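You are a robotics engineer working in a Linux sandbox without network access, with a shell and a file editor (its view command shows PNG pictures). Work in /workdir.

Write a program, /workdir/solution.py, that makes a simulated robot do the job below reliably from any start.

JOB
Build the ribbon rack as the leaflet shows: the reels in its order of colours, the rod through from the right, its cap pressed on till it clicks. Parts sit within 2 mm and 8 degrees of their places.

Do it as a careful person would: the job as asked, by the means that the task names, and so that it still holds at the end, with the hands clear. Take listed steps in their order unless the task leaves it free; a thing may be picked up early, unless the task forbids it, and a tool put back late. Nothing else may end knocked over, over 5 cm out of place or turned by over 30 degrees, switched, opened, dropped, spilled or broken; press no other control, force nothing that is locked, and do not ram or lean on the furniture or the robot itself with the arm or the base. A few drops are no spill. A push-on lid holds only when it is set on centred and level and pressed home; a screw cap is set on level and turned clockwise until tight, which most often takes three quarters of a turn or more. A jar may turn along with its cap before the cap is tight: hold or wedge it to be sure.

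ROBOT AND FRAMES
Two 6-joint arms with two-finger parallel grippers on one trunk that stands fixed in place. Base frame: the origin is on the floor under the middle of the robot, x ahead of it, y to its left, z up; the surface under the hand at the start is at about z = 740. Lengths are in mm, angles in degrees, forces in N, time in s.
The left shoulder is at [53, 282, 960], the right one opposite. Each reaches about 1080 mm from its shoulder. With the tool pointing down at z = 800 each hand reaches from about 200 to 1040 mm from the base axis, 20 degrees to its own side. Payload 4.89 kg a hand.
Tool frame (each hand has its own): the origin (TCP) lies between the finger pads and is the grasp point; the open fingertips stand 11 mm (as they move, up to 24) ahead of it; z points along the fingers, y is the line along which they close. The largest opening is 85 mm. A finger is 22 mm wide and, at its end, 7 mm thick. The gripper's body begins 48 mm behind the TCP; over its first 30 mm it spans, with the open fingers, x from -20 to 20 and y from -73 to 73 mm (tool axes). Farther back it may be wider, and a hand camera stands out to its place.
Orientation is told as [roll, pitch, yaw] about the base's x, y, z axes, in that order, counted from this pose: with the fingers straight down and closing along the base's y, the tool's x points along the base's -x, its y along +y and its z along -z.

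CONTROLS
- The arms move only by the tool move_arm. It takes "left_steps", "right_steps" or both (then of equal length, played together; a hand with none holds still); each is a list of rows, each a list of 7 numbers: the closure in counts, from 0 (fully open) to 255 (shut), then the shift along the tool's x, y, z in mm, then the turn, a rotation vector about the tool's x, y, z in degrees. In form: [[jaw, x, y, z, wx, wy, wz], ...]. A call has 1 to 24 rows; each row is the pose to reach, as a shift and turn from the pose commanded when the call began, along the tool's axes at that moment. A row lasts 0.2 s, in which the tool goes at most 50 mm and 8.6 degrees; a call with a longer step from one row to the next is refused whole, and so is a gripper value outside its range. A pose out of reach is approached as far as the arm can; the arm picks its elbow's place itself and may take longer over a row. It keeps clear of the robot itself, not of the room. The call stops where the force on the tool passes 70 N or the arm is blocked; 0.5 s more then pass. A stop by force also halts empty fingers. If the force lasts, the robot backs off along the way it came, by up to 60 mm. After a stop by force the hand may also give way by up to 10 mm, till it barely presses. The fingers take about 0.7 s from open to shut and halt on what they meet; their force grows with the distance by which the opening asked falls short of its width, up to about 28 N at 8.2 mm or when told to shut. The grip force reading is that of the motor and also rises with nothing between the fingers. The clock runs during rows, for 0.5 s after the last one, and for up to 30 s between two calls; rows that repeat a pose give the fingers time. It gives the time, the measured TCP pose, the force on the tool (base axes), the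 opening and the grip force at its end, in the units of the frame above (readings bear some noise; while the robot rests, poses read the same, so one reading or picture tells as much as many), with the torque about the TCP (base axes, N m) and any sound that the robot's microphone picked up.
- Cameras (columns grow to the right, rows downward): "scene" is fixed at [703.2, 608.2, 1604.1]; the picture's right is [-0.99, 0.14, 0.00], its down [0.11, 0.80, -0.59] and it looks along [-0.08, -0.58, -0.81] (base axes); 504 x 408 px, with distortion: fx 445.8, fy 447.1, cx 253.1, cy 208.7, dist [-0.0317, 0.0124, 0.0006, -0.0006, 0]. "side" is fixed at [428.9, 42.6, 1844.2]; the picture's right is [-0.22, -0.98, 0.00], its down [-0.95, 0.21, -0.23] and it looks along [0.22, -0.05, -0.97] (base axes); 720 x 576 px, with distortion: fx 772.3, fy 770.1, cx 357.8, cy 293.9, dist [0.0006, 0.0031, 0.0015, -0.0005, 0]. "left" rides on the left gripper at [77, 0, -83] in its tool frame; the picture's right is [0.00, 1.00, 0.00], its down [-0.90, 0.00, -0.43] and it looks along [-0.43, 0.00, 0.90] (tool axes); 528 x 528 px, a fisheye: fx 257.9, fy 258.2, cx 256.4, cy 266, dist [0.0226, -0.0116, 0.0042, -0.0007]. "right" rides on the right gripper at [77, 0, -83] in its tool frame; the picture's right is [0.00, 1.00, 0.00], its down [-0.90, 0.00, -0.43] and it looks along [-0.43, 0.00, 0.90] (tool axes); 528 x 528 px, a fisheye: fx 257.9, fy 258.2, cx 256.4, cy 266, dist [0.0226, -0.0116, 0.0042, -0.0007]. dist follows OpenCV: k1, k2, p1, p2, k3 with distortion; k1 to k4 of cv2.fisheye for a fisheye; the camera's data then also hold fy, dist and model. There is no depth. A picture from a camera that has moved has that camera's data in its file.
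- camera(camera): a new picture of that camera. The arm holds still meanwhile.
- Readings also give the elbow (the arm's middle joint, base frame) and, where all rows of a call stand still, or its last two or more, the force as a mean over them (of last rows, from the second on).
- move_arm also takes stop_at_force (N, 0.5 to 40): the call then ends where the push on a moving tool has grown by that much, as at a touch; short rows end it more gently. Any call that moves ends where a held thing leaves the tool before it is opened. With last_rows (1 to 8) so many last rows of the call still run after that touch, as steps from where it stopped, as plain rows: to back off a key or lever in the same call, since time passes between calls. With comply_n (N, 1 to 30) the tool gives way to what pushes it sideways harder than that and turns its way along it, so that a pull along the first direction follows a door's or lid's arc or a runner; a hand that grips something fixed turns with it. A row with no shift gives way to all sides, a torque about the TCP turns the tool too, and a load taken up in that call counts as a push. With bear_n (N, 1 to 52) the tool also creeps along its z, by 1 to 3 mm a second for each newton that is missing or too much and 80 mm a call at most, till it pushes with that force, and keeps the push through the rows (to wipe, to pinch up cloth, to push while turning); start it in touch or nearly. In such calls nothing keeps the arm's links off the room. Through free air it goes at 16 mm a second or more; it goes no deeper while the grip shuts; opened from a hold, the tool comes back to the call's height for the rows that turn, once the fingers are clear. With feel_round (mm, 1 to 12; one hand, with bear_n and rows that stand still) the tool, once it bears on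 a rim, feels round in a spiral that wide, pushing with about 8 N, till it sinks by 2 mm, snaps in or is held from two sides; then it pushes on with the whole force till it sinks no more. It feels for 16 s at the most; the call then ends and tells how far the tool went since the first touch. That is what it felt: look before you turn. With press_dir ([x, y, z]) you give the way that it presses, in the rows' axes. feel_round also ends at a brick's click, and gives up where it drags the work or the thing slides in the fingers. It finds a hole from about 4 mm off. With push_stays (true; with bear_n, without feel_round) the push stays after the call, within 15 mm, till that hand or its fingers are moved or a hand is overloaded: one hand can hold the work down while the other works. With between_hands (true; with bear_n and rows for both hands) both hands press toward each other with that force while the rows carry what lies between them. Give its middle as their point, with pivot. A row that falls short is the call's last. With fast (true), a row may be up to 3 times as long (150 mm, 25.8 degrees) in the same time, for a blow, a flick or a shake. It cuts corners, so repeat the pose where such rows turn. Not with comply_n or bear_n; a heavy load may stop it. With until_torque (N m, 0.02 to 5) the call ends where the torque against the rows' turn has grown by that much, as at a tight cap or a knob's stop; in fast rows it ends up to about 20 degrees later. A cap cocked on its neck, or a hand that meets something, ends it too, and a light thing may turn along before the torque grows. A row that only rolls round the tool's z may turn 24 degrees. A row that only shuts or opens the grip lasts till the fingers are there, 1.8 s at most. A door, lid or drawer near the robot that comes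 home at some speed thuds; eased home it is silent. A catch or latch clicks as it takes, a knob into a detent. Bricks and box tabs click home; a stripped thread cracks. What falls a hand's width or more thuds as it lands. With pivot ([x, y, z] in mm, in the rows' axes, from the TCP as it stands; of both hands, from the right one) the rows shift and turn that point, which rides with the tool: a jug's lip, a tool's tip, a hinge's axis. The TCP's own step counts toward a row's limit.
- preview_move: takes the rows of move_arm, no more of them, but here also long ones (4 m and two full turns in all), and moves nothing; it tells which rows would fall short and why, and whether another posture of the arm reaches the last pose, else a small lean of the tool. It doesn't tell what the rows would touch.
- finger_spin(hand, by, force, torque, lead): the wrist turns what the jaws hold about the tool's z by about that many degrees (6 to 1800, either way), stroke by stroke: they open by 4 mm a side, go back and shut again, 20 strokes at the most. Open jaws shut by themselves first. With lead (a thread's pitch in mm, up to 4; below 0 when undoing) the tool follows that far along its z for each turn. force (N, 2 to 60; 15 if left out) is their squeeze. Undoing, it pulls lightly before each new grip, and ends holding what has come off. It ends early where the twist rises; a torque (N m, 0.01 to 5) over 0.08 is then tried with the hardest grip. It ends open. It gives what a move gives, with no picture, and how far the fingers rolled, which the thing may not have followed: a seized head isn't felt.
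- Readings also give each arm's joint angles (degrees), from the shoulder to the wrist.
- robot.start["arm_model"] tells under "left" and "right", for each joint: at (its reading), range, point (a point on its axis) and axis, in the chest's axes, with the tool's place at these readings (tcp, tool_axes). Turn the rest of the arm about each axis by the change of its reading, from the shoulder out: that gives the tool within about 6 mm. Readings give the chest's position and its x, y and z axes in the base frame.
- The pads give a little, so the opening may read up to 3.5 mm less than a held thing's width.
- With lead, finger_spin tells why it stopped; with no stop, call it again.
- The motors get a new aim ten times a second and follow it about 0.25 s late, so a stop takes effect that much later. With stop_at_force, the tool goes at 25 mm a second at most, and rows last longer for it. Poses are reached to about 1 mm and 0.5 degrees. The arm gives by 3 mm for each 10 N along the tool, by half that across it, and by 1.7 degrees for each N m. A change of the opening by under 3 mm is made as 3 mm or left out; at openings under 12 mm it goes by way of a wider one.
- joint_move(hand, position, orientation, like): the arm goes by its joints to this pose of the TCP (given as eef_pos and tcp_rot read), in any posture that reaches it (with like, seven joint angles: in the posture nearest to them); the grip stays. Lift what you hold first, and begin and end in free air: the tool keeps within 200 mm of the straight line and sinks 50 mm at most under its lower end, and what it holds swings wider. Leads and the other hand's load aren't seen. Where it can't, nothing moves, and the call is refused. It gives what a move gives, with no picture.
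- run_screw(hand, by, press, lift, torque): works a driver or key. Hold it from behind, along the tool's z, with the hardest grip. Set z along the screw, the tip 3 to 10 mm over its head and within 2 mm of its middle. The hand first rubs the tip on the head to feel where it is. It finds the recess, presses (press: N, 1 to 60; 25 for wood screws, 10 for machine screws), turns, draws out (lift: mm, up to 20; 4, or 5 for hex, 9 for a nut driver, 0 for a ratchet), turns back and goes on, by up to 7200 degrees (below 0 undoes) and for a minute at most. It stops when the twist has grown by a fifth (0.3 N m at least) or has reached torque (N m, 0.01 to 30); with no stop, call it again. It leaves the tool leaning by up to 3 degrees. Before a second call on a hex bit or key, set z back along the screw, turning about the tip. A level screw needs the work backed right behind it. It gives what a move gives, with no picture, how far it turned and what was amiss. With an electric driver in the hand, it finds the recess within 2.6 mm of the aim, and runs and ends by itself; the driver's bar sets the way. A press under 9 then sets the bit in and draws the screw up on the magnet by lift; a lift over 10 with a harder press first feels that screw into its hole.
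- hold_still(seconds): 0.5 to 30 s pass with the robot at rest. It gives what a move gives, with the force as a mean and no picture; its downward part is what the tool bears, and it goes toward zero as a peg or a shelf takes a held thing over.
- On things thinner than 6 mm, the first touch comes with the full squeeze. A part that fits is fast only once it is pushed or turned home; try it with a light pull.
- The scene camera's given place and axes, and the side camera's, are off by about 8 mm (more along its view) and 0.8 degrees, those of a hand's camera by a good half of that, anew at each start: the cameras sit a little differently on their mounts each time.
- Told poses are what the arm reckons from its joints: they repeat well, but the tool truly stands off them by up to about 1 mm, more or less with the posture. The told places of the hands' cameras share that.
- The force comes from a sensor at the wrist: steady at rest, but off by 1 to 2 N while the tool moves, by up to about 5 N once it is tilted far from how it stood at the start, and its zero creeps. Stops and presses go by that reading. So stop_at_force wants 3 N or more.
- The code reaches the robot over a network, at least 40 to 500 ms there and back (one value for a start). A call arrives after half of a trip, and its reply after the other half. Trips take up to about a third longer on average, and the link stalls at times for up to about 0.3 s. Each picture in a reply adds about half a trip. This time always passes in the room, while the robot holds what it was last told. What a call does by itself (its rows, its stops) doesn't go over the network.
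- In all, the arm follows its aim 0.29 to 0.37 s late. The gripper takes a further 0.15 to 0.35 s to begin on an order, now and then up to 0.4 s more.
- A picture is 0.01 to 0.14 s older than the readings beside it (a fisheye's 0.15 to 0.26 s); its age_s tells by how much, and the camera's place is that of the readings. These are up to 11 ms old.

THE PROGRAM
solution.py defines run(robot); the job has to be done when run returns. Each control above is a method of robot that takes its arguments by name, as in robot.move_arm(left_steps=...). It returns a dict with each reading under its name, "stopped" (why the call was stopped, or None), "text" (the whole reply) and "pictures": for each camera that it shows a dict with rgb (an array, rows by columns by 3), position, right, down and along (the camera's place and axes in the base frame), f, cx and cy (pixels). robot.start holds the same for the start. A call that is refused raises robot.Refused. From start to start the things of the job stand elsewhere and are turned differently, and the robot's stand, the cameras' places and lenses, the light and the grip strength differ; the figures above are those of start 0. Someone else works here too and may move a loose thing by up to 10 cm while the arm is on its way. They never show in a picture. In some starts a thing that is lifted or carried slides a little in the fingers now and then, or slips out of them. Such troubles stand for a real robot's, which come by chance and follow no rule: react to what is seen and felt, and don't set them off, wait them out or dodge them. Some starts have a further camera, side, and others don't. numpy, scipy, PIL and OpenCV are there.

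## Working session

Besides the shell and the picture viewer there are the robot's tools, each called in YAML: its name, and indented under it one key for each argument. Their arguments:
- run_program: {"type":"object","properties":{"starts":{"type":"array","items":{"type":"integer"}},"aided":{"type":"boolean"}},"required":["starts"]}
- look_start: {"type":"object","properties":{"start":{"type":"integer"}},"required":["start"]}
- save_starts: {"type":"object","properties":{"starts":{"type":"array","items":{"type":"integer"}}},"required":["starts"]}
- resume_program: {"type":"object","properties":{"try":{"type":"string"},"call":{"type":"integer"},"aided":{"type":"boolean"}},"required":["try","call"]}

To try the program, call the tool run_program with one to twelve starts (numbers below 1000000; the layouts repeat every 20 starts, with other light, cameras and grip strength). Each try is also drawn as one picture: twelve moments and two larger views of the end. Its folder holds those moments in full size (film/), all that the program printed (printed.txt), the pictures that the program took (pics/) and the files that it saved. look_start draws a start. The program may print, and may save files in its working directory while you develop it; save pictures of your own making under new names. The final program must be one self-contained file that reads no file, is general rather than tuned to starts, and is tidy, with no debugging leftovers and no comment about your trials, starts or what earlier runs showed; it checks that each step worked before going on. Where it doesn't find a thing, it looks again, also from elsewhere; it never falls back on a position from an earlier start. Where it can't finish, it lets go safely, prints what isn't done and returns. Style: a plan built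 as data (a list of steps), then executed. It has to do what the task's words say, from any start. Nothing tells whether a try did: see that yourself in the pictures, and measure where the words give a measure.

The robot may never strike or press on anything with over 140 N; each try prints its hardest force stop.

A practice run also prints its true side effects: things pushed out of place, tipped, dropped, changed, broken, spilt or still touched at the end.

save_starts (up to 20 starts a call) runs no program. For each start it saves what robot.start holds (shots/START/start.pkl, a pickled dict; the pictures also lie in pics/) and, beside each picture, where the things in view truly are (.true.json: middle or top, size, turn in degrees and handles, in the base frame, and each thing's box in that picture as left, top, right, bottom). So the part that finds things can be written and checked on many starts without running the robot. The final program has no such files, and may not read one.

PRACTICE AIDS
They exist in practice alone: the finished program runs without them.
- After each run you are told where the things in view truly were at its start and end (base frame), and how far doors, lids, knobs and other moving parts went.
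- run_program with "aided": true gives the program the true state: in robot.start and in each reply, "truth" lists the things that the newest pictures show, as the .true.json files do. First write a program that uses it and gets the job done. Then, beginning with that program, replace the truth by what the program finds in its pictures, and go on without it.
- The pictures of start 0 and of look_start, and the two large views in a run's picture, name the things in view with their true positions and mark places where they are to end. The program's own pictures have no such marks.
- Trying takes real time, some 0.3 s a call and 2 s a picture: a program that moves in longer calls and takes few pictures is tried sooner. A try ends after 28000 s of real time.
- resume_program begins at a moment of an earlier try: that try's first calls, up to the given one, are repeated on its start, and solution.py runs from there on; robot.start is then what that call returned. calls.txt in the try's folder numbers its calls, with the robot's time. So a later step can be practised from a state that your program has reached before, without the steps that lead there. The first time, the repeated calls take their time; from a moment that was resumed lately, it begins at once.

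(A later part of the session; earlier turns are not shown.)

```bash
cd /workdir && cat src/60_grips.py src/70_handling.py
```

```text
# --------------------------------------------------------------------------
# Choosing a grip that suits both where a part lies and where it is to go
# --------------------------------------------------------------------------
STEEPEST = 66.0                     # greatest tilt of the tool
LOOK_FROM = 50.0                    # height over a grip from which the part is looked at


@dataclass
class Grip:
    hand: Hand
    tool: np.ndarray                # the tool's pose in the part's frame
    start: np.ndarray               # the part's pose now, rolled to suit if it is round
    goal: np.ndarray                # the part's pose where it is to go
    short: float                    # how far short of the goal the fingers have to let go
    cost: float


def tilt(tools):
    return np.degrees(np.arccos(np.clip(-tools[..., 2, 2], -1, 1)))


def holds_of(pinch):
    """Tool poses in the part's frame, and how far down the list of holds each one is."""
    tools, ranks = [], []
    for (rank, (x, z, bite)), angle, flip in itertools.product(enumerate(pinch.holds), range(96), pinch.flips):
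        reach = pose((0, 0, bite - fingertip(pinch.width)))
        tools.append(pinch.frame @ pose((x, 0, z)) @ turn(Y, 3.75 * angle) @ turn(Z, flip) @ reach)
        ranks.append(rank)
    return np.array(tools), np.array(ranks)


def pad_contact(pinch, tool):
    """Length of the patch over which the pads bear on the part."""
    x0, x1, z0, z1 = pinch.face
    x, z = np.meshgrid(np.arange(x0, x1 + 0.1, 0.5), np.arange(z0, z1 + 0.1, 0.5))
    local = place(inverse(tool) @ pinch.frame, np.c_[x.ravel(), 0 * x.ravel(), z.ravel()])
    tip = fingertip(pinch.width)
    under = local[(np.abs(local[:, 0]) < 10.5) & (local[:, 2] < tip - 0.5) & (local[:, 2] > tip - 36)]
    return norm(np.ptp(under, axis=0)) if len(under) else 0.0


def tightness(room, least):
    return np.inf if room < least else 0.04 * max(0, 7 - room) ** 2


def choose_grip(bench, thing, pinch, goals, way, hands=None):
    """The cheapest grip that brings a thing to one of some poses from the given direction, or None."""
    kind, skyline = thing.kind, bench.skyline(thing)
    holds, ranks = holds_of(pinch)
    perched = bench.clearance(kind.shape, [thing.pose], thing) < 3
    starts = np.array([thing.pose @ turn(X, roll) for roll in range(0, 360 if kind.round else 1, 15)])
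    goals = np.array(goals)
    picking, placing = (tilt(poses[:, None] @ holds) for poses in (starts, goals))
    costs = ((picking[:, None] / 30) ** 2 + (placing[None] / 30) ** 2 + 0.4 * ranks
             + np.where((picking[:, None] > STEEPEST) | (placing[None] > STEEPEST), np.inf, 0))
    shut, loose, wide = (gripper_shape(opening) for opening in (pinch.width, pinch.loose, pinch.wide))

    @functools.lru_cache(maxsize=None)
    def raised(s, h):
        """The hold, lifted clear of what the part lies on."""
        tool = starts[s] @ holds[h]
        lift = max(0, TABLE + 1.2 - place(tool, shut.corners)[:, 2].min())
        if kind.round and picking[s, h] > 45 and abs(thing.pose[2, 0]) > 0.9:
            lift = max(lift, 0.2 * np.ptp(pinch.face[:2]))
        if perched:
            lack = 1.8 - bench.clearance(shut, [shifted(tool, lift * Z)], thing)
            lift += lack if 0 < lack < 12 else 0
        return tuple(np.round(starts[s][2, :3] * lift, 1))

    @functools.lru_cache(maxsize=None)
    def contact_cost(h, lift):
        hold = shifted(holds[h], lift)
        length = pad_contact(pinch, hold)
        fouled = min(clearance(fingers, [hold], kind.shape, pose()) for fingers in (loose, wide))
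        return np.inf if length < 5 or fouled < 0.8 else (8 / length) ** 2

    @functools.lru_cache(maxsize=None)
    def pick_cost(s, h):
        tool = starts[s] @ shifted(holds[h], raised(s, h))
        if any(gap(tool, old)[0] < 6 and gap(tool, old)[1] < 12 for old in thing.spurned):
            return np.inf
        column = [shifted(tool, up * Z) for up in (0, 12, 28, LOOK_FROM)]
        return tightness(bench.clearance(wide, column, thing), 1.0)

    @functools.lru_cache(maxsize=None)
    def place_cost(g, h, lift):
        tool = goals[g] @ shifted(holds[h], lift)

        def room_to_let_go(short):
            at = shifted(tool, short * unit(way))
            room = bench.clearance(loose, [at], thing)
            fits = place(at, shut.corners)[:, 2].min() > TABLE + 0.5 and room > (1.5 if kind.short < 20 else 5)
            return room * fits

        if not room_to_let_go(kind.short):
            return np.inf, 0
        short = next(short for short in np.linspace(0, kind.short, 12) if room_to_let_go(short))
        rest = [shifted(tool, share * way) for share in (0.3, 0.6, 1) if share * norm(way) > short]
        room = min(room_to_let_go(short), bench.clearance(shut, rest, thing))
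        return tightness(room, 0.8) + 1.5 * short / kind.short, short

    @functools.lru_cache(maxsize=None)
    def arm_cost(hand, at_goal, index, h, lift):
        tool = (goals if at_goal else starts)[index] @ shifted(holds[h], lift)
        ends = tool, shifted(tool, way if at_goal else LOOK_FROM * Z)
        if min(bench.arm_room(hand, end, skyline) for end in ends) < 0:
            return np.inf
        return max(hand.posture(end).strain for end in ends) ** 6 + max(0, hand.sided(tool)[1, 3]) / 200

    best = Grip(None, None, None, None, 0, 40.0)
    for s, g, h in zip(*np.unravel_index(np.argsort(costs, axis=None), costs.shape)):
        if costs[s, g, h] >= best.cost:
            break
        lift = raised(s, h)
        for hand in (hands or bench.hands) if pick_cost(s, h) < np.inf else ():
            cost = costs[s, g, h] + pick_cost(s, h)
            for extra in (lambda: arm_cost(hand, False, s, h, lift), lambda: contact_cost(h, lift),
                          lambda: arm_cost(hand, True, g, h, lift), lambda: place_cost(g, h, lift)[0]):
                cost += extra() if cost < best.cost else 0
            if cost < best.cost:
                hold = shifted(holds[h], lift)
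                cost += abs(hand.posture(starts[s] @ hold).roll - hand.posture(goals[g] @ hold).roll) / 300
            if cost < best.cost:
                best = Grip(hand, hold, starts[s], goals[g], place_cost(g, h, lift)[1], cost)
    return best if best.hand else None


# --------------------------------------------------------------------------
# Taking parts up, setting them down and letting them into their seats
# --------------------------------------------------------------------------
GUARD = 6.0                         # N at which a careful move stops
NUDGES = 0.6 * np.array([(0, 0), (0, 0), (1, 0), (-1, 0), (0, 1), (0, -1), (1, 1), (-1, -1), (1, -1), (-1, 1)])


def close_by(A, B, mm, degrees):
    distance, angle = gap(A, B)
    return distance < mm and angle < degrees


def off_the_table(tool, pinch):
    lowest = place(tool, gripper_shape(pinch.width).corners)[:, 2].min()
    return shifted(tool, max(0, TABLE + 1.2 - lowest) * Z)


def squared(held, hold):
    """A part's pose in the tool's frame, once the closing pads have centred it and set it square."""
    spin = rotation_vector(held[:3, :3] @ hold[:3, :3])[1]
    return pose(place(held, hold[:3, 3]) * (1, 0, 1)) @ turn(Y, spin) @ inverse(hold)


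def draw_out(bench, hand):
    """Draws a part that has just been gripped sideways from under whatever overhangs it."""
    thing = hand.load
    snug = min(0, bench.clearance(thing.shape, [thing.pose], thing))

    def room(shifts):
        moves = np.array([pose(shift) for shift in shifts])
        return min(bench.clearance(thing.shape, moves @ thing.pose, thing),
                   bench.clearance(hand.shape, moves @ hand.tool, thing))

    def merit(step):
        aside, up = room([step / 3, 2 * step / 3, step]), room(step + np.outer(range(6, 60, 6), Z))
        return min(aside - snug, 0.5) + min(up, 5) - norm(step) / 30

    if room(np.outer(range(6, 60, 6), Z)) < snug - 1:
        steps = [np.array([*side, 2]) for mm in (12, 24, 36) for side in arc(mm, step=30)]
        hand.move(shifted(hand.tool, max(steps, key=merit)), mm=5, guard=GUARD)


def take(bench, thing, pinch, goals, way, hands=None):
    """Picks a thing up with a grip that suits one of the goals. Gives the grip, or None if there is none."""
    for _ in range(4):
        grip = choose_grip(bench, thing, pinch, goals, way, hands)
        if grip is None:
            return None
        hand, thing.pose = grip.hand, grip.start
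        hand.set_jaw(pinch.wide)
        thing.spurned.append(grip.start @ grip.tool)
        bench.travel(hand, shifted(grip.start @ grip.tool, LOOK_FROM * Z))
        bench.sight(thing, [hand.look()])
        if not close_by(thing.pose, grip.start, 4, 5):
            thing.spurned.pop()
            continue
        tool = off_the_table(thing.pose @ grip.tool, pinch)
        hand.move(shifted(tool, 0.8 * LOOK_FROM * Z), tool, mm=5, guard=GUARD)
        bench.sight(thing, [hand.look()])
        tool = off_the_table(thing.pose @ grip.tool, pinch)
        if not close_by(hand.tool, tool, 1.5, 3) and close_by(hand.tool, tool, 5, 6):
            hand.move(tool, mm=2.5, guard=GUARD)
        if close_by(hand.tool, tool, 2.5, 4):
            hand.fingers(0)
            if max(-4, 2 - pinch.width) < hand.width - pinch.width < 2.5:
                hand.load, hand.pinch, hand.held = thing, pinch, squared(inverse(hand.tool) @ thing.pose, grip.tool)
                thing.seat, thing.spurned = None, []
                draw_out(bench, hand)
                return grip
            hand.fingers(pinch.wide)
        hand.move(shifted(hand.tool, LOOK_FROM * Z))
    raise Setback(f"the {thing.name} could not be gripped")


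def release(bench, hand, leeway):
    """Lets go, lifts the hand clear and looks where the part has stayed."""
    thing, hand.load = hand.load, None
    thing.leeway = leeway
    hand.fingers(hand.pinch.loose)
    hand.move(shifted(hand.tool, 12 * Z), shifted(hand.tool, 60 * Z), mm=20)
    return hand.look()


def free_spots(bench, thing, wish, margin=45):
    """Places within both hands' reach with room for a thing and a hand round it, the nearest first."""
    free = np.uint8((bench.skyline(thing) == 0) & TableMap.area(*bench.table))
    room = cv2.distanceTransform(free, cv2.DIST_L2, 5) * TableMap.CELL
    spots = np.array(list(itertools.product(range(420, 760, 20), range(-260, 261, 20))), float)
    lack = np.maximum(0, thing.shape.radius + margin - sample(room, TableMap.cells(spots)))
    return spots[np.argsort(norm(spots - wish[:2], axis=1) + 12 * lack)]


def resting_poses(kind, spot, rests):
    yaws = range(0, 360, 30) if kind.shape.radius < 60 else (90, -90)
    return [on_table(*spot, yaw) @ shifted(rest, -place(rest, kind.shape.middle) * (1, 1, 0)) @ twin
            for rest in rests for twin in kind.twins for yaw in yaws]


def set_down(bench, hand, goal):
    """Puts what the hand holds on the table."""
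    thing = hand.load
    bench.travel(hand, shifted(goal @ inverse(hand.held), 18 * Z))
    if thing is not bench.base:
        bench.shows_held(hand, [hand.look()])
    tool = off_the_table(goal @ inverse(hand.held), hand.pinch)
    hand.move(shifted(tool, 8 * Z), tool, mm=3, guard=GUARD)
    thing.pose = goal
    bench.sight(thing, [release(bench, hand, RESTING)])


def put_away(bench, hand):
    """Puts what the hand holds on a free place: in a stable way if the grip allows one, else as it hangs."""
    thing, skyline = hand.load, bench.skyline(hand.load)
    spots = free_spots(bench, thing, thing.middle)
    for spot in spots[:40:4]:
        goals = resting_poses(thing.kind, spot, hand.pinch.onto)
        if thing.kind.round:
            goals = [goal @ turn(X, roll) for goal in goals for roll in range(0, 360, 30)]
        for goal in sorted(goals, key=lambda goal: gap(goal, thing.pose)[1] + 3 * tilt(goal @ inverse(hand.held))):
            tool = goal @ inverse(hand.held)
            if (tilt(tool) < STEEPEST and off_the_table(tool, hand.pinch)[2, 3] - tool[2, 3] < 12
                    and bench.arm_room(hand, tool, skyline) > 0 and bench.clearance(hand.shape, [tool], thing) > 5):
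                return set_down(bench, hand, goal)
    lowest = place(thing.pose, thing.shape.corners)[:, 2].min()
    set_down(bench, hand, shifted(thing.pose, (*(spots[0] - thing.middle[:2]), TABLE - lowest)))


def move_aside(bench, thing):
    """Lays a thing where it is easier to get at, with whichever pinch there is room for."""
    spots = free_spots(bench, thing, np.array([540, 40]))[:12:8]
    for slack, pinch in itertools.product((18, 8), thing.kind.pinches):
        goals = [goal for spot in spots for goal in resting_poses(thing.kind, spot, pinch.onto)]
        grip = take(bench, thing, replace(pinch, slack=slack), goals, 18 * Z)
        if grip:
            return set_down(bench, grip.hand, grip.goal)
    thing.leeway, thing.spurned = None, []
    raise Setback(f"no hand can get at the {thing.name}")


def seat_error(bench, thing):
    """Shift along the rack's axes, and angle, by which a part is off its place."""
    now, home, kind = inverse(bench.base.pose) @ thing.pose, thing.home, thing.kind
    ways = [now @ twin for twin in kind.twins]
    angle = min(gap(rolled_like(way, home) if kind.round else way, home)[1] for way in ways)
    return place(now, kind.shape.middle) - place(home, kind.shape.middle), angle


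def sits(bench, thing, play=(0, 0, 0)):
    shift, angle = seat_error(bench, thing)
    return norm(np.maximum(np.abs(shift) - play - thing.kind.play * X, 0)) < 1.8 and angle < 7


def fetch(bench, thing, hands=None):
    """Takes a thing so that it can go to its seat; the grip's goal is given in the rack's frame."""
    kind = thing.kind
    for _ in range(3):
        rack = bench.base.pose
        goals = [rack @ thing.home @ turn(X, lean) @ twin for lean in kind.leans for twin in kind.twins]
        grip = take(bench, thing, kind.pinches[0], goals, rack[:3, :3] @ kind.approach, hands)
        if grip:
            grip.goal = inverse(rack) @ grip.goal
            return grip
        move_aside(bench, thing)
    raise Setback(f"no grip brings the {thing.name} to its seat")


def tool_at(bench, grip, shift):
    """The tool's pose with the held part shifted off its seat along the rack's axes."""
    return bench.base.pose @ shifted(grip.goal, shift) @ inverse(grip.hand.held)


def line_up(bench, grip, shift, pictures=None):
    """Measures part and base and corrects the hand, till the part stands at a shift from its seat."""
    for _ in range(4):
        bench.measure(grip.hand, pictures() if pictures else [grip.hand.look()])
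        tool = tool_at(bench, grip, shift)
        settled, near = (close_by(grip.hand.tool, tool, *limits) for limits in ((2, 1.2), (12, 15)))
        if near:
            grip.hand.move(tool, mm=20)
        else:
            bench.travel(grip.hand, tool)
        if settled:
            break
    if not near:
        raise Setback(f"the {grip.hand.load.name} cannot be lined up with its seat")


def let_in(bench, grip):
    """Lowers the held part into its seat; after a touch on the way it lifts and lines up anew."""
    hand, thing = grip.hand, grip.hand.load
    above = np.array(thing.kind.approach, float)
    bench.travel(hand, tool_at(bench, grip, above))
    for nudge in NUDGES:
        line_up(bench, grip, above + (*nudge, 0))
        depths = np.r_[above[2]:14:-5, 14:grip.short:-2.5, grip.short]
        hand.move(*(tool_at(bench, grip, (*nudge, depth)) for depth in depths[1:]), mm=5.1, guard=GUARD)
        left = seat_error(bench, thing)[0][2]
        if left < thing.kind.short + 1:
            return
        hand.move(shifted(hand.tool, (above[2] - left) * Z), mm=15)
    raise Setback(f"the {thing.name} does not go into its seat")
```

```bash
cd /workdir && cat src/80_steps.py src/90_plan.py
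```

```text
# --------------------------------------------------------------------------
# The steps. Each one checks its own result and raises Setback if it is wrong.
# --------------------------------------------------------------------------
LIGHT_GUARD = 4.0                   # N, less than it takes to shove the full rack
HARDEST_PRESS = 52.0                # N on the cap
CLOSEST_PRESS = 295.0               # mm between the hands; any closer, and there is no cap between them


def spot(bench, thing, views):
    """Finds a thing that lies in its usual way."""
    guesses = bench.search(thing, views, thing.kind.rests[:1])
    if guesses and guesses[0].merit > SURE:
        bench.note(thing, guesses[0].pose)
    else:
        bench.find(thing)


def survey(bench):
    """Finds the table and the kit, and calibrates the hands' cameras on the base."""
    things = bench.things
    for thing in things.values():
        thing.pose, thing.leeway = thing.pose if thing is bench.room else None, None
    views = bench.overview()
    middle, foot = find_table(views)
    bench.table = middle[0] - 390, foot[0] + 170, middle[1] - 585, middle[1] + 585
    bench.note(bench.room, on_table(*foot, 0))
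    spot(bench, bench.base, views)
    angles = (-80, 25), (-35, 50), (0, 5), (45, 35), (90, 15)
    close = (bench.look_at(hand, bench.base.middle, 230, yaw if hand is bench.right else -yaw, slant)
             for hand in (bench.right, bench.left) for yaw, slant in angles)
    bench.note(bench.base, calibrate(bench.hands, close, bench.base, [bench.room]))

    full = Thing("holder", FULL_HOLDER, "wood")
    spot(bench, full, views)
    bench.note(things["holder"], full.pose)
    sort_plates(bench, [full.pose @ pose(slot) for slot in HOLDER_SLOTS], views)
    sort_reels(bench, views)
    spot(bench, things["ruler"], views)
    spot(bench, things["rod"], views)
    rod = things["rod"].pose
    bench.note(things["stand"], on_table(*place(rod, (-116, 0, 0))[:2], heading(rod)))
    spot(bench, things["cap"], views)


def sort_plates(bench, slots, views):
    """The two darkest plates in the holder are the cheeks."""
    search = Search(Thing("plate", DIVIDER), views, [])

    def lightness(slot):
        top = place(slot, np.c_[np.zeros(12), arc(14, (0, 48), step=30)])
        return np.median([sample(views[v].tones, views[v].project(top))[:, 2] for v in search.best_views(top[0], 3)])

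    slots = sorted(slots, key=lightness)
    for kind, own in ((CHEEK, slots[:2]), (DIVIDER, slots[2:])):
        plates = [thing for thing in bench.things.values() if thing.kind is kind]
        for plate, slot in zip(plates, sorted(own, key=lambda slot: slot[1, 3])):
            bench.note(plate, slot, LOOSE)


def sort_reels(bench, views):
    """Finds the reels by their shape, then tells them apart by hue."""
    any_reel, found = Thing("reel", REEL), []
    for guess in bench.search(any_reel, views, REEL.rests[:1]):
        if guess.merit > SURE and all(gap(guess.pose, other)[0] > 40 for other in found):
            found.append(guess.pose)
    search, colours = Search(any_reel, views, []), list(RIBBONS)
    errors = np.array([[search.hue_error(at, colour) for at in found] for colour in colours])
    for c, f in zip(*linear_sum_assignment(errors ** 2)):
        bench.note(bench.things[f"{colours[c]} reel"], found[f])
    for colour in colours:
        if bench.things[f"{colour} reel"].leeway is None:
            bench.find(bench.things[f"{colour} reel"])


def well_placed(at):
    return abs(wrap(heading(at) + 90)) < 20 and 500 < at[0, 3] < 790 and abs(at[1, 3]) < 160 and at[2, 2] > 0.999


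def face_base(bench):
    """Stands the base with its pegs toward the robot, where both hands reach both of its ends."""
    base = bench.base
    if well_placed(base.pose):
        return
    skyline = bench.skyline(base)
    footprint = np.array(list(itertools.product(np.linspace(-1, 1, 27), np.linspace(-1, 1, 11), [0])))

    def crowding(at):
        return sum(weight * sample(skyline, TableMap.cells(place(at, footprint * (127 + margin, 53 + margin, 0)))).any()
                   for margin, weight in ((0, 1e4), (15, 150), (35, 80)))

    places = [on_table(x, y, yaw) for x in range(520, 760, 15) for y in range(-135, 136, 15) for yaw in (-102, -90, -78)]
    goal = min(places, key=lambda at: crowding(at) + gap(at, on_table(640, 0, -90))[0] + 5 * abs(heading(at) + 90))
    grip = take(bench, base, BASE.pinches[0], [goal], 18 * Z)
    if grip is None:
        return move_aside(bench, base) or face_base(bench)
    set_down(bench, grip.hand, goal)
    if not well_placed(base.pose):
        raise Setback("the base does not face the robot")


def hand_for(bench, x):
    return bench.right if x > 0 else bench.left


def rack_views(bench, x):
    """Pictures of the rack about a place along it, from the front and from above."""
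    x = np.clip(x, -80, 80)
    target, ahead = place(bench.base.pose, (x, AXIS_Y, AXIS_Z)), heading(bench.base.pose) + 90
    views = [bench.look_at(hand_for(bench, x), target, 215, ahead + yaw, slant)
             for yaw, slant in ((x / 5, 50), (0, 8))]
    bench.sight(bench.base, views, 2, 1)
    return views


def is_seated(bench, thing, views):
    """Looks whether a part is in its seat, with more pictures where the given ones leave a doubt."""
    if not (views and bench.shows_in_rack(thing, views) and sits(bench, thing)):
        if not bench.shows_in_rack(thing, rack_views(bench, thing.home[0, 3])):
            bench.lose(thing)
    seated = thing.leeway is not None and sits(bench, thing)
    thing.seat = inverse(bench.base.pose) @ thing.pose if seated else None
    return seated


def check_seat(bench, thing, views=None):
    if not is_seated(bench, thing, views):
        bench.done.discard(thing.name)
        raise Setback(f"the {thing.name} does not sit in its place")


def leaning(bench, thing):
    """A plate that has jammed aslant in its slot would stand in a reel's way."""
    return thing.kind in (CHEEK, DIVIDER) and seat_error(bench, thing)[1] > 2


def seat_part(bench, thing):
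    """Sets a cheek, a divider, a reel or the ruler into the base."""
    if sits(bench, thing):
        return check_seat(bench, thing)
    for _ in range(3):
        grip = fetch(bench, thing)
        let_in(bench, grip)
        thing.pose = bench.base.pose @ thing.home
        views = [release(bench, grip.hand, LOOSE)]
        bench.sight(bench.base, views, 2, 1)
        check_seat(bench, thing, views)
        if not leaning(bench, thing):
            return


def thirds(parts):
    """The middle of each third of the rack, and the parts that belong there."""
    return [(x, [part for part in parts if abs(part.home[0, 3] - x) < 41]) for x in (-80, 0, 80)]


def inspect(bench):
    """Looks the whole rack over; the step of a part that is amiss comes due again."""
    for x, parts in thirds(bench.riders(bench.base)):
        views = rack_views(bench, x)
        for part in parts:
            check_seat(bench, part, views)


def rack_x(bench, at):
    return (inverse(bench.base.pose) @ at)[0, 3]


def watch_rod(bench, hand):
    """Pictures of the rod's way in, by the hand that holds it and by the other one."""
    mouth = place(bench.base.pose, (CHEEK_FACE + 30, AXIS_Y, AXIS_Z))
    ahead, watcher = heading(bench.base.pose) + 90, bench.other(hand)
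    views = [bench.look_at(watcher, mouth, 220, ahead + yaw, slant) for yaw, slant in ((-40, 20), (-15, 62))]
    return views + [hand.look()]


def tip_inside(bench, rod):
    x, y, z = place(inverse(bench.base.pose) @ rod.pose, -ROD_LENGTH * X)
    return -200 < x < CHEEK_FACE + 3 and np.hypot(y - AXIS_Y, z - AXIS_Z) < 14


def feed_rod(bench, grip):
    """Leads the held rod through the holes as far as the fingers can go; the other hand watches the base."""
    hand, rod, watcher = grip.hand, grip.hand.load, bench.other(grip.hand)
    stages = np.linspace(ROD_LENGTH - 15, grip.short, 4)
    for nudge in 2 * NUDGES:
        out = min(ROD.approach[0], rack_x(bench, rod.pose) - CHEEK_FACE + 8)
        line_up(bench, grip, (out, *nudge), lambda: watch_rod(bench, hand))
        bench.look_at(watcher, place(bench.base.pose, (-50, 0, 30)), 240, heading(bench.base.pose) + 80, 45)
        aims, before = [tool_at(bench, grip, (stage, *nudge)) for stage in stages if stage < out], bench.base.pose
        for aim in aims:
            stopped = hand.move(aim, mm=5, guard=LIGHT_GUARD)
            bench.sight(bench.base, [watcher.look()], 5, 1)
            if stopped or not close_by(before, bench.base.pose, 3, 1):
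                break
        else:
            return
    raise Setback("the rod does not pass the holes")


def upright(bench, hand, x, z):
    """The tool pointing down over the rod's axis, with the camera toward the middle of the rack."""
    outward = 1 if hand is bench.right else -1
    return bench.base.pose @ pose((x, AXIS_Y, z), np.diag([-outward, outward, -1.0]))


def pusher(bench, hand, x):
    """The tool's pose with the side of the shut fingers at x on the rod's axis."""
    return upright(bench, hand, x, AXIS_Z + fingertip(0) - 11) @ pose(-11 * X)


def push_knob(bench):
    """The right hand's shut fingers push the rod's knob up to the cheek, and stay behind it."""
    hand, rod = bench.right, bench.things["rod"]
    hand.set_jaw(0)
    bench.travel(hand, pusher(bench, hand, rack_x(bench, rod.pose) + KNOB_LENGTH + 12))
    hand.move(pusher(bench, hand, CHEEK_FACE + KNOB_LENGTH - 1.5), mm=4, guard=LIGHT_GUARD)
    rod.pose = bench.base.pose @ pose((rack_x(bench, hand.tool) - 11 - KNOB_LENGTH, AXIS_Y, ROD_Z))


def step_back(bench, hand):
    """Draws pushing fingers back from the rack's end and lifts them."""
    back = hand.tool @ pose(-10 * X)
    hand.move(back, shifted(back, 60 * Z), mm=15)


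def thread_rod(bench, rod):
    """Leads the rod in from the right and pushes it home."""
    if not sits(bench, rod, (ROD.short + 10, 2, 3)):
        grip = fetch(bench, rod, [bench.right])
        hand = grip.hand
        if tip_inside(bench, rod):
            hand.move(tool_at(bench, grip, (rack_x(bench, rod.pose) - CHEEK_FACE, 0, 0)), mm=3)
        else:
            bench.travel(hand, tool_at(bench, grip, ROD.approach))
        try:
            feed_rod(bench, grip)
        except Setback:
            if hand.load:
                depth = CHEEK_FACE + ROD.approach[0] - rack_x(bench, rod.pose)
                hand.move(shifted(hand.tool, max(0, depth) * rod.pose[:3, 0]), mm=5)
            raise
        release(bench, hand, LOOSE)
    push_knob(bench)
    step_back(bench, bench.right)
    check_seat(bench, rod)


def start_cap(bench, cap):
    """Takes the cap and slips it over the rod's tip, with the other hand behind the knob."""
    grip = fetch(bench, cap, [bench.left])
    bench.travel(grip.hand, tool_at(bench, grip, CAP.approach))
    push_knob(bench)
    bench.right.backing = True
    for nudge in 2 * NUDGES:
        line_up(bench, grip, np.add(CAP.approach, (0, *nudge)))
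        grip.hand.move(tool_at(bench, grip, (-grip.short, *nudge)), mm=2.5, guard=GUARD)
        if seat_error(bench, cap)[0][0] > -CAP.short:
            return release(bench, grip.hand, LOOSE)
        grip.hand.move(tool_at(bench, grip, (CAP.approach[0], *nudge)), mm=5)
    raise Setback("the cap does not go over the rod")


def squeeze(bench):
    """Both hands' shut fingers close in on cap and knob till the cap clicks, then draw back."""
    link, axis = bench.left.link, bench.base.pose[:3, 0]

    def advance(mm):
        link.call("move_arm", **{f"{hand.side}_steps": [[SHUT, mm, 0, 0, 0, 0, 0]] * 2 for hand in bench.hands})
        return np.subtract(bench.right.reading("force"), bench.left.reading("force")) @ axis / 2

    unloaded, gone = advance(-2), 0
    while not link.clicked and gone < 22 and gap(bench.left.tool, bench.right.tool)[0] > CLOSEST_PRESS:
        gone += 0.8
        if abs(advance(0.8) - unloaded) > HARDEST_PRESS:
            break
    advance(-gone - 5)


def press_cap(bench, cap):
    """Sets the cap on the rod's left end and presses it on till it clicks."""
    hand = bench.left
    if sits(bench, cap, (CAP.short + 3, 1, 1)):
        push_knob(bench)
        bench.right.backing = True
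    else:
        start_cap(bench, cap)
    if not bench.shows_in_rack(cap, rack_views(bench, -CHEEK_X)):
        bench.lose(cap)
        raise Setback("the cap has not stayed on the rod")
    hand.set_jaw(0)
    bench.travel(hand, pusher(bench, hand, rack_x(bench, cap.pose) - CAP_LENGTH - 10))
    hand.move(pusher(bench, hand, -CHEEK_FACE - CAP_LENGTH), mm=2.5, guard=3)
    squeeze(bench)
    bench.right.backing = False
    for pressing in bench.hands:
        step_back(bench, pressing)
    check_seat(bench, cap)
    if not hand.link.clicked:
        raise Setback("the cap has not clicked")


def slide(bench, part):
    """Takes a reel, or the cap with the rod, by its rim and slides it along the axis to its place."""
    hand, width = hand_for(bench, part.home[0, 3]), part.kind.pinches[0].width
    beside, height = -19 * (part.kind is CAP), AXIS_Z + fingertip(width) - 9
    tool = upright(bench, hand, rack_x(bench, part.pose) + beside, height)
    hand.set_jaw(width + 12)
    bench.travel(hand, shifted(tool, 45 * Z))
    if not hand.move(tool, mm=5, guard=GUARD):
        hand.fingers(width - 3)
        hand.move(upright(bench, hand, part.home[0, 3] + beside, height + 0.4), mm=1)
        hand.fingers(width + 10)
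    hand.move(shifted(hand.tool, 45 * Z), mm=20)


def centre_parts(bench):
    """Brings back the rod and the reels where threading and pressing have shifted them."""
    for x, parts in thirds([thing for thing in bench.things.values() if thing.kind in (CAP, REEL)]):
        for _ in range(5):
            views = rack_views(bench, x)
            astray = [p for p in parts if bench.shows_in_rack(p, views) and abs(seat_error(bench, p)[0][0]) > 1.1]
            if not astray:
                break
            for part in reversed(astray):
                slide(bench, part)
        else:
            raise Setback(f"the {astray[0].name} does not stay in its place")
# --------------------------------------------------------------------------
# The plan, in the leaflet's order
# --------------------------------------------------------------------------
@dataclass
class Step:
    title: str                      # for a part, its name
    action: callable
    seat: np.ndarray = None         # the part's place in the rack


PLAN = [
    Step("finding the kit", survey),
    Step("standing the base", face_base),
    Step("left cheek", seat_part, pose((-CHEEK_X, AXIS_Y, SLOT_FLOOR))),
    Step("right cheek", seat_part, pose((CHEEK_X, AXIS_Y, SLOT_FLOOR))),
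    *(Step(f"divider {n}", seat_part, pose(((n - 3.5) * PITCH, AXIS_Y, SLOT_FLOOR))) for n in range(1, 7)),
    *(Step(f"{colour} reel", seat_part, pose(((n - 3) * PITCH, AXIS_Y, AXIS_Z))) for n, colour in enumerate(RIBBONS)),
    Step("the check before the rod", inspect),
    Step("rod", thread_rod, pose((CHEEK_FACE, AXIS_Y, ROD_Z))),
    Step("cap", press_cap, pose((-CHEEK_FACE - 1.7, AXIS_Y, ROD_Z))),
    Step("ruler", seat_part, pose((0, PEG_Y, BASE_TOP))),
    Step("centring rod and reels", centre_parts),
]
ATTEMPTS = 8


def free_hands(bench):
    for hand in bench.hands:
        hand.backing = False
        hand.move(shifted(hand.tool, max(0, TABLE + 140 - hand.tool[2, 3]) * Z), mm=25)
    for hand in bench.hands:
        if hand.load:
            put_away(bench, hand)


def recover(bench):
    """After a setback: lifts the hands, empties the fingers and finds what is lost."""
    free_hands(bench)
    if PLAN[0].title in bench.done:
        for thing in bench.things.values():
            if thing.leeway is None:
                bench.find(thing)


def withdraw(bench):
    with contextlib.suppress(Setback):
        free_hands(bench)
    for hand in bench.hands:
        with contextlib.suppress(Setback):
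            bench.park(hand)


def carry_out(bench, step):
    if step.seat is None:
        step.action(bench)
    else:
        bench.things[step.title].home = step.seat
        step.action(bench, bench.things[step.title])
    bench.done.add(step.title)


def run(robot):
    bench, setbacks, troubled = Bench(robot), collections.Counter(), False
    while due := [step for step in PLAN if step.title not in bench.done]:
        if setbacks[due[0].title] == ATTEMPTS:
            break
        try:
            if troubled:
                recover(bench)
            carry_out(bench, due[0])
            troubled = False
        except Setback as setback:
            print(f"{due[0].title}: {setback}")
            setbacks[due[0].title] += 1
            troubled = True
    withdraw(bench)
    print("not done: " + ", ".join(step.title for step in due) if due else "the rack is built")
```

```bash
cd /workdir && cat src/30_vision.py
```

```text
# --------------------------------------------------------------------------
# Vision: fisheye views, fitting shapes to their edges, searching for parts
# --------------------------------------------------------------------------
CAMERA = pose((77, 0, -83)) @ turn(Y, -25.45) @ turn(Z, 90)
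GAMMA = 2.2
SURE, LIKELY = 1.15, 0.9            # merits of a fit


def sample(image, pixels, how=cv2.INTER_LINEAR):
    """The image's values at an array of pixel positions; 0 outside."""
    flat = pixels.reshape(-1, 2).astype(np.float32)
    padded = np.pad(flat, ((0, -len(flat) % 512 + 512), (0, 0))).reshape(-1, 512, 2)
    values = cv2.remap(image, padded, None, how)
    return values.reshape(-1, *image.shape[2:])[:len(flat)].reshape(pixels.shape[:-1] + image.shape[2:])


def hue_of(tones):
    """Hue and depth of colours."""
    warm, green = tones[..., 0] - WHITE, 1.15 * tones[..., 1]
    return np.degrees(np.arctan2(green, warm)), np.hypot(warm, green)


def nearest_edges(image, pixels, normals, span):
    """Offset and strength of the best edge along each normal."""
    steps = np.arange(-span - 1, span + 1.01, 0.5)
    along = normals[:, ::-1] * (1, -1)
    line = pixels[:, None] + steps[:, None] * normals[:, None]
    lines = line + np.array([-1, 0, 1])[:, None, None, None] * along[:, None]
    profile = sample(image, lines, cv2.INTER_CUBIC).mean(0)
    seen = 255 * np.maximum(profile, 0) ** (1 / GAMMA)
    slope, strength = (norm(p[:, 2:] - p[:, :-2], axis=2) for p in (profile, seen))
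    peaks = (slope[:, 1:-1] >= slope[:, :-2]) & (slope[:, 1:-1] >= slope[:, 2:])
    merit = strength[:, 1:-1] * peaks * np.exp(-(steps[2:-2] / span) ** 2)
    rows, best = np.arange(len(pixels)), merit.argmax(1) + 1
    before, top, after = (slope[rows, best + k] for k in (-1, 0, 1))
    offset = steps[best + 1] + (before - after) / (4 * (before - 2 * top + after) - 1e-9)
    contrast = strength[rows, best] * 150 / (seen[rows, best + 1].mean(1) + 50)
    return np.clip(offset, -span, span), contrast * (merit.max(1) > 0)


class Camera:
    """Where a hand's camera was for one picture, and how its lens draws."""

    def __init__(self, hand, picture):
        axes = np.array([picture["right"], picture["down"], picture["along"]], float).T
        self.hand = hand
        self.told = pose(hand.reading("eef_pos"), Rotation.from_matrix(axes).as_matrix() @ CAMERA[:3, :3].T)
        self.focal = np.array([picture["f"], picture["fy"]])
        self.centre = np.array([picture["cx"], picture["cy"]])
        self.lens = np.asarray(picture["dist"], float)

    @property
    def tool(self):
        return shifted(self.told, self.hand.offset)

    @property
    def frame(self):
        return self.tool @ CAMERA @ self.hand.mount

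    @property
    def eye(self):
        return self.frame[:3, 3]

    def project(self, points, frame=None):
        local = place(inverse(self.frame if frame is None else frame), points)
        radius = np.hypot(local[..., 0], local[..., 1]) + 1e-9
        angle = np.arctan2(radius, local[..., 2])
        bent = angle * np.polyval(np.r_[self.lens[::-1], 1], np.minimum(angle, 1.5) ** 2)
        return local[..., :2] * (bent / radius)[..., None] * self.focal + self.centre


class View(Camera):
    """One picture of a hand's camera."""

    def __init__(self, hand, picture):
        super().__init__(hand, picture)
        self.camera, self.rgb = Camera(hand, picture), np.asarray(picture["rgb"])
        self.opening = round(hand.width)
        self.linear = cv2.GaussianBlur((self.rgb / np.float32(255)) ** GAMMA, (0, 0), 0.6)
        self.fields = {}

    def cover(self, shape, at, grown=0):
        """A mask of the pixels that a shape takes up."""
        mask = np.zeros(self.rgb.shape[:2], np.uint8)
        share = np.linspace(0, 1, 5)[:, None, None]
        for hull in shape.hulls:
            ends = np.roll(hull, 1, 0), np.roll(hull, len(hull) // 2, 0)
            points = np.vstack([hull + share * (end - hull) for end in ends]).reshape(-1, 3)
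            pixels = self.project(place(at, points)).round().astype(np.int32)
            if norm(pixels - self.centre, axis=1).min() < 300:
                cv2.fillConvexPoly(mask, cv2.convexHull(pixels), 1)
        return cv2.dilate(mask, np.ones((2 * grown + 1,) * 2, np.uint8)) > 0

    def open(self):
        """1 where the picture shows the room rather than the fingers or the lens's rim."""
        rows, columns = np.indices(self.rgb.shape[:2])
        inside = np.hypot(columns - self.centre[0], rows - self.centre[1]) < 255
        inside[:6] = inside[-6:] = inside[:, :6] = inside[:, -6:] = False
        fingers = self.cover(gripper_shape(self.opening, False), self.tool, 5)
        return (inside & ~fingers).astype(np.float32)

    def tones(self):
        """Log colour of each pixel against the table's."""
        red, green, blue = np.log(255 * self.linear ** (1 / GAMMA) + 4).transpose(2, 0, 1)
        tones = np.dstack([red - blue, green - (red + blue) / 2, (red + green + blue) / 3])
        seen = tones[::3, ::3][self.open[::3, ::3] > 0]
        seen = seen[(np.abs(seen[:, 1]) < 0.1) & (seen[:, 2] > 3.7)]
        bluish = seen[seen[:, 0] <= min(np.percentile(seen[:, 0], 8) + 0.2, -0.06)]
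        return tones - (np.median(bluish, 0) if len(bluish) > 200 else np.float32([-WHITE, 0, 5]))

    def tints(self):
        """The picture without its light and shade, so that highlights leave no edges."""
        return self.linear - self.linear.mean(2, keepdims=True) + np.float32(0.15)

    def likeness(self, paint):
        """0 to 1 for each pixel: how well it suits the paint."""
        if paint in RIBBONS:
            hue, depth = hue_of(self.tones)
            return np.clip(np.minimum(2 - np.abs(wrap(hue - RIBBONS[paint])) / 10, 10 * depth - 0.5), 0, 1)
        low, high = np.float32(PAINTS[paint]).T
        inside = np.minimum(self.tones - low, high - self.tones) / np.float32([0.1, 0.05, 0.2])
        return np.clip(0.5 + inside.min(2), 0, 1)

    def edge_field(self, blur):
        """Strength times doubled direction of the picture's edges."""
        if blur not in self.fields:
            picture = 40 * np.log(255 * self.linear ** (1 / GAMMA) + 25)
            gx, gy = (cv2.Sobel(picture, cv2.CV_32F, *order) / 8 for order in ((1, 0), (0, 1)))
            doubled = np.dstack([(gx * gx - gy * gy).sum(2), 2 * (gx * gy).sum(2)])
            doubled *= (self.open / (np.hypot(doubled[..., 0], doubled[..., 1]) + 2.5))[..., None]
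            self.fields[blur] = cv2.GaussianBlur(doubled, (0, 0), blur) * np.float32(0.75 + blur / 4)
        return self.fields[blur]

    def shown(self, shape, at, others):
        """Indices of a shape's edge samples that nothing hides here."""
        index = shape.outline(place(inverse(at), self.eye))
        pixels = self.project(place(at, shape.points[index]))
        index = index[(norm(pixels - self.centre, axis=1) < 245) & (pixels.min(1) > 8)]
        fingers = gripper_shape(self.opening, False), self.tool, 1.5
        for other, where, grown in [fingers] + [(*entry, 0.2) for entry in others]:
            back = inverse(where)
            points = place(back @ at, shape.points[index])
            index = index[~other.hides(points, place(back, self.eye), grown)]
        return index

    def edges_at(self, pixels, normals, span, shiny):
        """Offset and strength of the edges near some pixels; polished metal goes by tint where it can."""
        offset, contrast = nearest_edges(self.linear, pixels, normals, span)
        if shiny.any():
            tinted = nearest_edges(self.tints, pixels, normals, span)
            offset, contrast = np.where(shiny & (tinted[1] > 5), tinted, (offset, contrast))
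        return offset, contrast


@dataclass
class Guess:
    """A shape's pose, with its leeway in mm and degrees along the given axes."""
    shape: Shape
    pose: np.ndarray
    leeway: np.ndarray
    axes: np.ndarray = field(default_factory=lambda: np.eye(3))
    pivot: np.ndarray = None
    quality: float = 0.0
    support: int = 0
    merit: float = 0.0

    def __post_init__(self):
        if self.pivot is None:
            self.pivot = place(self.pose, self.shape.middle)

    @property
    def likely(self):
        return self.merit > LIKELY or (self.quality > 0.52 and self.support > 60)


def fit(views, guesses, others=(), spans=(5, 3, 2, 1.5)):
    """Moves the guesses till their edges lie on the pictures' edges."""
    first_view = 6 * len(guesses)
    leeway = [g.leeway for g in guesses] + [np.full(3 * len(views), 0.3 if len(views) > 1 else 1e-3)]
    prior = np.concatenate(leeway) ** -2.0
    total = np.zeros(len(prior))
    for span in spans:
        blocks = []
        for (v, view), (k, guess) in itertools.product(enumerate(views), enumerate(guesses)):
            hiders = list(others) + [(g.shape, g.pose) for g in guesses if g is not guess]
            index = view.shown(guess.shape, guess.pose, hiders)
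            if not len(index):
                continue
            own = slice(first_view + 3 * v, first_view + 3 * v + 3)
            frame = shifted(view.frame, total[own])
            points = place(guess.pose, guess.shape.points[index])
            pixels = view.project(points, frame)
            slopes = np.stack([view.project(points + 0.01 * e, frame) - pixels for e in np.eye(3)], 2) * 100
            along = np.einsum("nij,nj->ni", slopes, guess.shape.tangents[index] @ guess.pose[:3, :3].T)
            normals = unit(along[:, ::-1] * (1, -1))
            offset, contrast = view.edges_at(pixels, normals, span, guess.shape.shiny[index])
            pull = np.einsum("ni,nij->nj", normals, slopes)
            rows = np.zeros((len(index), len(prior)))
            rows[:, 6 * k:6 * k + 3] = pull @ guess.axes
            rows[:, 6 * k + 3:6 * k + 6] = np.radians(np.cross(points - guess.pivot, pull)) @ guess.axes
            rows[:, own] = -pull
            trust = np.clip((contrast - 3) / 12, 0, 1) * np.clip(norm(along, axis=1), 0, 1)
            blocks.append((rows, offset, trust, contrast, np.full(len(index), k)))
        if not blocks:
            return
        rows, offset, trust, contrast, owner = (np.concatenate(column) for column in zip(*blocks))
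        step = np.zeros(len(prior))
        for scale in np.geomspace(span / 2, span / 5, 6):
            weight = trust / (1 + ((offset - rows @ step) / scale) ** 2) ** 2 / 0.5 ** 2
            system = rows.T @ (rows * weight[:, None]) + np.diag(prior)
            step = np.linalg.solve(system, rows.T @ (weight * offset) - prior * total)
        total += step
        matched = (np.abs(offset - rows @ step) < 0.7) & (contrast > 5)
        for k, guess in enumerate(guesses):
            shift, spin = step[6 * k:6 * k + 6].reshape(2, 3) @ guess.axes.T
            guess.pose = pose(guess.pivot + shift, rotation(spin)) @ shifted(guess.pose, -guess.pivot)
            guess.pivot = guess.pivot + shift
            guess.support = int(matched[owner == k].sum())
            guess.quality = guess.support / max(np.sum(owner == k), 20)


class TableMap:
    """Pictures laid flat on a level plane: rows along x, columns along y."""
    CELL, ORIGIN, SIZE = 2.0, np.array([100.0, -860.0]), (560, 860)

    @classmethod
    def of(cls, views, images, height):
        strips = []
        for cells in np.array_split(np.indices(cls.SIZE, np.int16).transpose(1, 2, 0), 16):
            points = np.dstack([cells * cls.CELL + cls.ORIGIN, np.full(cells.shape[:2], TABLE + height)])
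            total, weights = 0, 1e-3
            for view, image in zip(views, images):
                pixels = view.project(points)
                weight = sample(view.open, pixels) * (300 / norm(points - view.eye, axis=2)) ** 6
                total, weights = total + weight * sample(image, pixels), weights + weight
            strips.append(np.float32(total / weights))
        return np.vstack(strips)

    @classmethod
    def area(cls, x0, x1, y0, y1):
        mask = np.zeros(cls.SIZE, bool)
        (r0, c0), (r1, c1) = np.maximum((np.array([[x0, y0], [x1, y1]]) - cls.ORIGIN) / cls.CELL, 0).astype(int)
        mask[r0:r1, c0:c1] = True
        return mask

    @classmethod
    def cells(cls, points):
        """Column and row under each point."""
        return ((points[..., :2] - cls.ORIGIN) / cls.CELL)[..., ::-1].round()

    @classmethod
    def widened(cls, values, mm):
        size = 2 * int(mm / cls.CELL) + 1
        return cv2.dilate(values, cv2.getStructuringElement(cv2.MORPH_ELLIPSE, (size, size)))

    @classmethod
    def mean(cls, values, length, width):
        size = int(width / cls.CELL) | 1, int(length / cls.CELL) | 1
        return cv2.boxFilter(values, -1, size, borderType=cv2.BORDER_CONSTANT)

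    @classmethod
    def peaks(cls, values, count, apart, least=-np.inf):
        values, found = values.copy(), []
        while len(found) < count and values.max() > least:
            row, column = np.unravel_index(values.argmax(), values.shape)
            found.append(np.array([row, column]) * cls.CELL + cls.ORIGIN)
            cv2.circle(values, (int(column), int(row)), int(apart / cls.CELL), -1e9, -1)
        return found


class Search:
    """Looks for one thing in some views, where the known things don't explain them."""

    def __init__(self, thing, views, known):
        self.kind, self.views = thing.kind, views
        self.others = [(t.shape, t.pose) for t in known]
        self.chance = np.random.default_rng(1)
        self.evidence, self.novel = [], []
        for view in views:
            taken = np.zeros(view.open.shape, bool)
            lines = np.ones(view.open.shape, np.float32)
            for other in known:
                taken |= view.cover(other.shape, other.pose, 2)
                index = other.shape.outline(place(inverse(other.pose), view.eye))
                for pixel in view.project(place(other.pose, other.shape.points[index])):
                    cv2.circle(lines, tuple(int(round(c)) for c in pixel), 3, 0.35, -1)
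            foreign = 1 - view.likeness("table")
            painted = view.likeness(thing.paint) if thing.paint else foreign
            suits = np.where(taken, 0.5 * painted - 0.3, 1.4 * foreign + 0.6 * painted - 1) * view.open
            self.evidence.append(cv2.GaussianBlur(suits, (0, 0), 1.5))
            self.novel.append(lines[..., None])
        stride = len(self.kind.shape.points) // 700 + 1
        self.some = self.chance.permutation(len(self.kind.shape.points))[::stride]

    def spots(self, area, count):
        """The likeliest places within an area of the table map."""
        filling = self.kind.filling
        size = np.sort(np.ptp(filling, axis=0))
        height = min(place(rest, filling)[:, 2].mean() for rest in self.kind.rests)
        votes = TableMap.of(self.views, [np.maximum(e, 0) for e in self.evidence], height)
        votes = TableMap.mean(votes * area, size[1], size[1])
        return TableMap.peaks(votes, count, max(size[1], 30), 0.06)

    def score(self, poses, blur, chosen):
        """How well each of some poses suits the colours and edges of the chosen views."""
        edges = {v: self.views[v].edge_field(blur) * self.novel[v] for v in chosen}
        return np.concatenate([self.agreement(poses[i:i + 100], edges) for i in range(0, len(poses), 100)])

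    def agreement(self, poses, fields):
        shape, some = self.kind.shape, self.some
        axes, origins = poses[:, :3, :3], poses[:, :3, 3]
        total, seen = np.zeros(len(poses)), np.zeros(len(poses))
        for v, edge_field in fields.items():
            view = self.views[v]
            pixels = view.project(self.kind.filling @ axes.transpose(0, 2, 1) + origins[:, None])
            seen += sample(view.open, pixels).mean(1)
            total += 0.5 * sample(self.evidence[v], pixels).mean(1)
            eyes = np.einsum("nij,ni->nj", axes, view.eye - origins)
            f1, f2 = (eyes @ n[some].T - np.sum(n[some] * shape.points[some], 1) for n in (shape.n1, shape.n2))
            owner, index = np.nonzero(np.where(shape.sharp[some], np.maximum(f1, f2) > 15, f1 * f2 < 0))
            points = np.einsum("nij,nj->ni", axes[owner], shape.points[some[index]]) + origins[owner]
            pixels = view.project(points)
            ahead = points + np.einsum("nij,nj->ni", axes[owner], shape.tangents[some[index]])
            dx, dy = unit(view.project(ahead) - pixels).T
            edges = sample(edge_field, pixels)
            alike = edges[:, 0] * (dy * dy - dx * dx) - edges[:, 1] * 2 * dx * dy
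            total += np.bincount(owner, alike, len(poses)) / (np.bincount(owner, None, len(poses)) + 5)
        return total / np.maximum(seen, 0.8 * len(fields))

    def hue_error(self, at, paint):
        """By how many degrees the thing's deepest colours differ from a ribbon's."""
        views = [self.views[v] for v in self.best_views(at[:3, 3], 3)]
        tones = [v.tones[cv2.erode(np.uint8(v.cover(self.kind.shape, at)), np.ones((3, 3))) * v.open > 0] for v in views]
        tones = np.vstack(tones + [np.zeros((1, 3))])
        depth = hue_of(tones)[1]
        return abs(wrap(hue_of(np.median(tones[depth >= np.percentile(depth, 70)], 0))[0] - RIBBONS[paint]))

    def jitter(self, poses, mm, degrees, leeway, axes=np.eye(3)):
        """Poses shifted and turned at random, along those axes that have leeway."""
        shift, spin = (self.chance.normal(0, size, (len(poses), 3)) * (free > 2) @ axes.T
                       for size, free in ((mm, leeway[:3]), (degrees, leeway[3:])))
        centre = self.kind.filling.mean(0)
        out = poses.copy()
        out[:, :3, :3] = Rotation.from_rotvec(spin, degrees=True).as_matrix() @ poses[:, :3, :3]
        out[:, :3, 3] += shift + (poses[:, :3, :3] - out[:, :3, :3]) @ centre
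        return out

    def best_views(self, point, count):
        ring = point + np.c_[arc(30, step=45), np.zeros(8)]
        merit = [sample(v.open, v.project(ring)).mean() ** 2 / norm(v.eye - point) for v in self.views]
        return [v for v in np.argsort(merit)[::-1][:count] if merit[v] >= 0.5 * max(merit)]

    def at(self, spot, rests):
        """The best fit near a spot: in one of the rests, or in any pose if there are none."""
        centre = self.kind.filling.mean(0)
        spread = np.ptp(self.kind.filling, axis=0).max() / 7 + 2
        chosen = self.best_views(np.r_[spot, TABLE + 20], 3)
        if rests:
            seeds = [on_table(*spot, yaw) @ shifted(rest, -place(rest, centre) * (1, 1, 0))
                     for rest in rests for yaw in range(0, 360, 3)]
            return self.climb(self.jitter(np.array(seeds * 6), spread, 2, RESTING), chosen, spread, 8, 20, RESTING)
        seeds = np.tile(pose(np.r_[spot, TABLE + 40] - centre), (5000, 1, 1))
        return self.climb(self.jitter(seeds, np.array([spread, spread, 22]), 300, LOOSE), chosen, spread, 20, 20, LOOSE)

    def near(self, at, mm, degrees, leeway, axes=np.eye(3)):
        """The best fit close to a pose."""
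        seeds = self.jitter(np.tile(at, (500, 1, 1)), mm, min(degrees, 200 / self.kind.shape.radius), leeway, axes)
        guess = self.climb(seeds, range(len(self.views)), mm / 2, 4, 4, leeway, axes, at)
        guess.pose = rolled_like(guess.pose, at) if self.kind.round else guess.pose
        return guess

    def below(self, at):
        """The best fit of a thing that has dropped from a pose without tumbling."""
        height = place(at, self.kind.shape.corners)[:, 2].min() - TABLE
        seeds = np.array([shifted(at, (up - height) * Z) for up in self.chance.uniform(0, 45, 1500)])
        chosen = self.best_views(np.r_[at[:2, 3], TABLE + 20], 3)
        return self.climb(self.jitter(seeds, np.array([10, 10, 0]), 8, LOOSE), chosen, 6, 8, 8, LOOSE)

    def climb(self, seeds, chosen, spread, count, apart, leeway, axes=np.eye(3), expected=None):
        """Improves the best few of some poses by trial, then by fitting."""
        shape = self.kind.shape
        scores = self.score(seeds, 3, chosen)
        climbers, marks = [], shape.middle + np.array([[0, 0, 0], [40, 0, 0], [0, 0, 40 * (not self.kind.round)]])
        for seed in seeds[np.argsort(-scores)]:
            if all(norm(place(seed, marks) - place(c, marks), axis=1).max() > apart for c in climbers):
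                climbers.append(seed)
            if len(climbers) == count:
                break
        climbers = np.array(climbers)
        for mm in np.geomspace(spread, 0.5, int(np.log(2 * spread) * np.sum(leeway > 2) / 1.5) + 2):
            trials = self.jitter(np.repeat(climbers, 30, 0), mm, np.degrees(mm / shape.radius), leeway, axes)
            trials[::30] = climbers
            scores = self.score(trials, 3 if mm > 2 else 1, chosen).reshape(-1, 30)
            climbers = trials.reshape(-1, 30, 4, 4)[np.arange(len(climbers)), scores.argmax(1)]
        starts = [*climbers[np.argsort(-scores.max(1))[:3]]] + ([] if expected is None else [expected])
        guesses = [Guess(shape, start, leeway, axes) for start in starts]
        for guess in guesses:
            fit([self.views[v] for v in chosen], [guess], self.others, (4, 3, 2, 1.5))
            guess.merit = self.score(guess.pose[None], 1, chosen)[0] + guess.quality
        return max(guesses, key=lambda g: g.merit - (0 if expected is None else gap(g.pose, expected)[0] / 60))


def calibrate(hands, views, base, known):
    """Fits the cameras' mountings and the hands' offsets to views of the base; gives the base's pose."""
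    corners, sightings = BASE.shape.corners[::5], []
    for view in views:
        guess = Search(base, [view], known).near(base.pose, 5, 1, LOOSE)
        if guess.quality > 0.55:
            sightings.append((view.camera, view.project(place(guess.pose, corners))))
    if any(sum(camera.hand is hand for camera, _ in sightings) < 3 for hand in hands):
        raise Setback("the base does not show well enough to calibrate the cameras")
    leeway = np.r_[20, 20, 5, np.tile([5, 5, 5, 0.5, 0.5, 0.5, 0.6, 0.6, 0.6], len(hands))]

    def adopt(values):
        for hand, own in zip(hands, values[3:].reshape(-1, 9)):
            hand.mount, hand.offset = nudged(pose(), own[:6]), own[6:]
        return on_table(*(base.pose[:2, 3] + values[:2]), heading(base.pose) + values[2])

    def misfit(values):
        points = place(adopt(values), corners)
        errors = [(camera.project(points) - pixels).ravel() / np.sqrt(len(corners) / 8) for camera, pixels in sightings]
        return np.concatenate(errors + [0.4 * values / leeway])

    result = least_squares(misfit, np.zeros(len(leeway)), loss="soft_l1", f_scale=0.4)
    return adopt(result.x)


def find_table(views):
    """Middle of the table top, and middle of the leaflet's foot."""
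    blue = TableMap.of(views, [2 * v.likeness("table") - 1 for v in views], 0)
    paper = TableMap.of(views, [2 * v.likeness("paper") - 1 for v in views], 0)
    middle, = TableMap.peaks(TableMap.mean(blue, 800, 1200), 1, 0)
    strip = TableMap.mean(paper - blue, 20, 420)
    rise = np.roll(strip, -5, 0) - np.roll(strip, 5, 0)
    foot, = TableMap.peaks(rise * TableMap.area(middle[0], middle[0] + 330, middle[1] - 300, middle[1] + 300), 1, 0)
    return middle, foot
```

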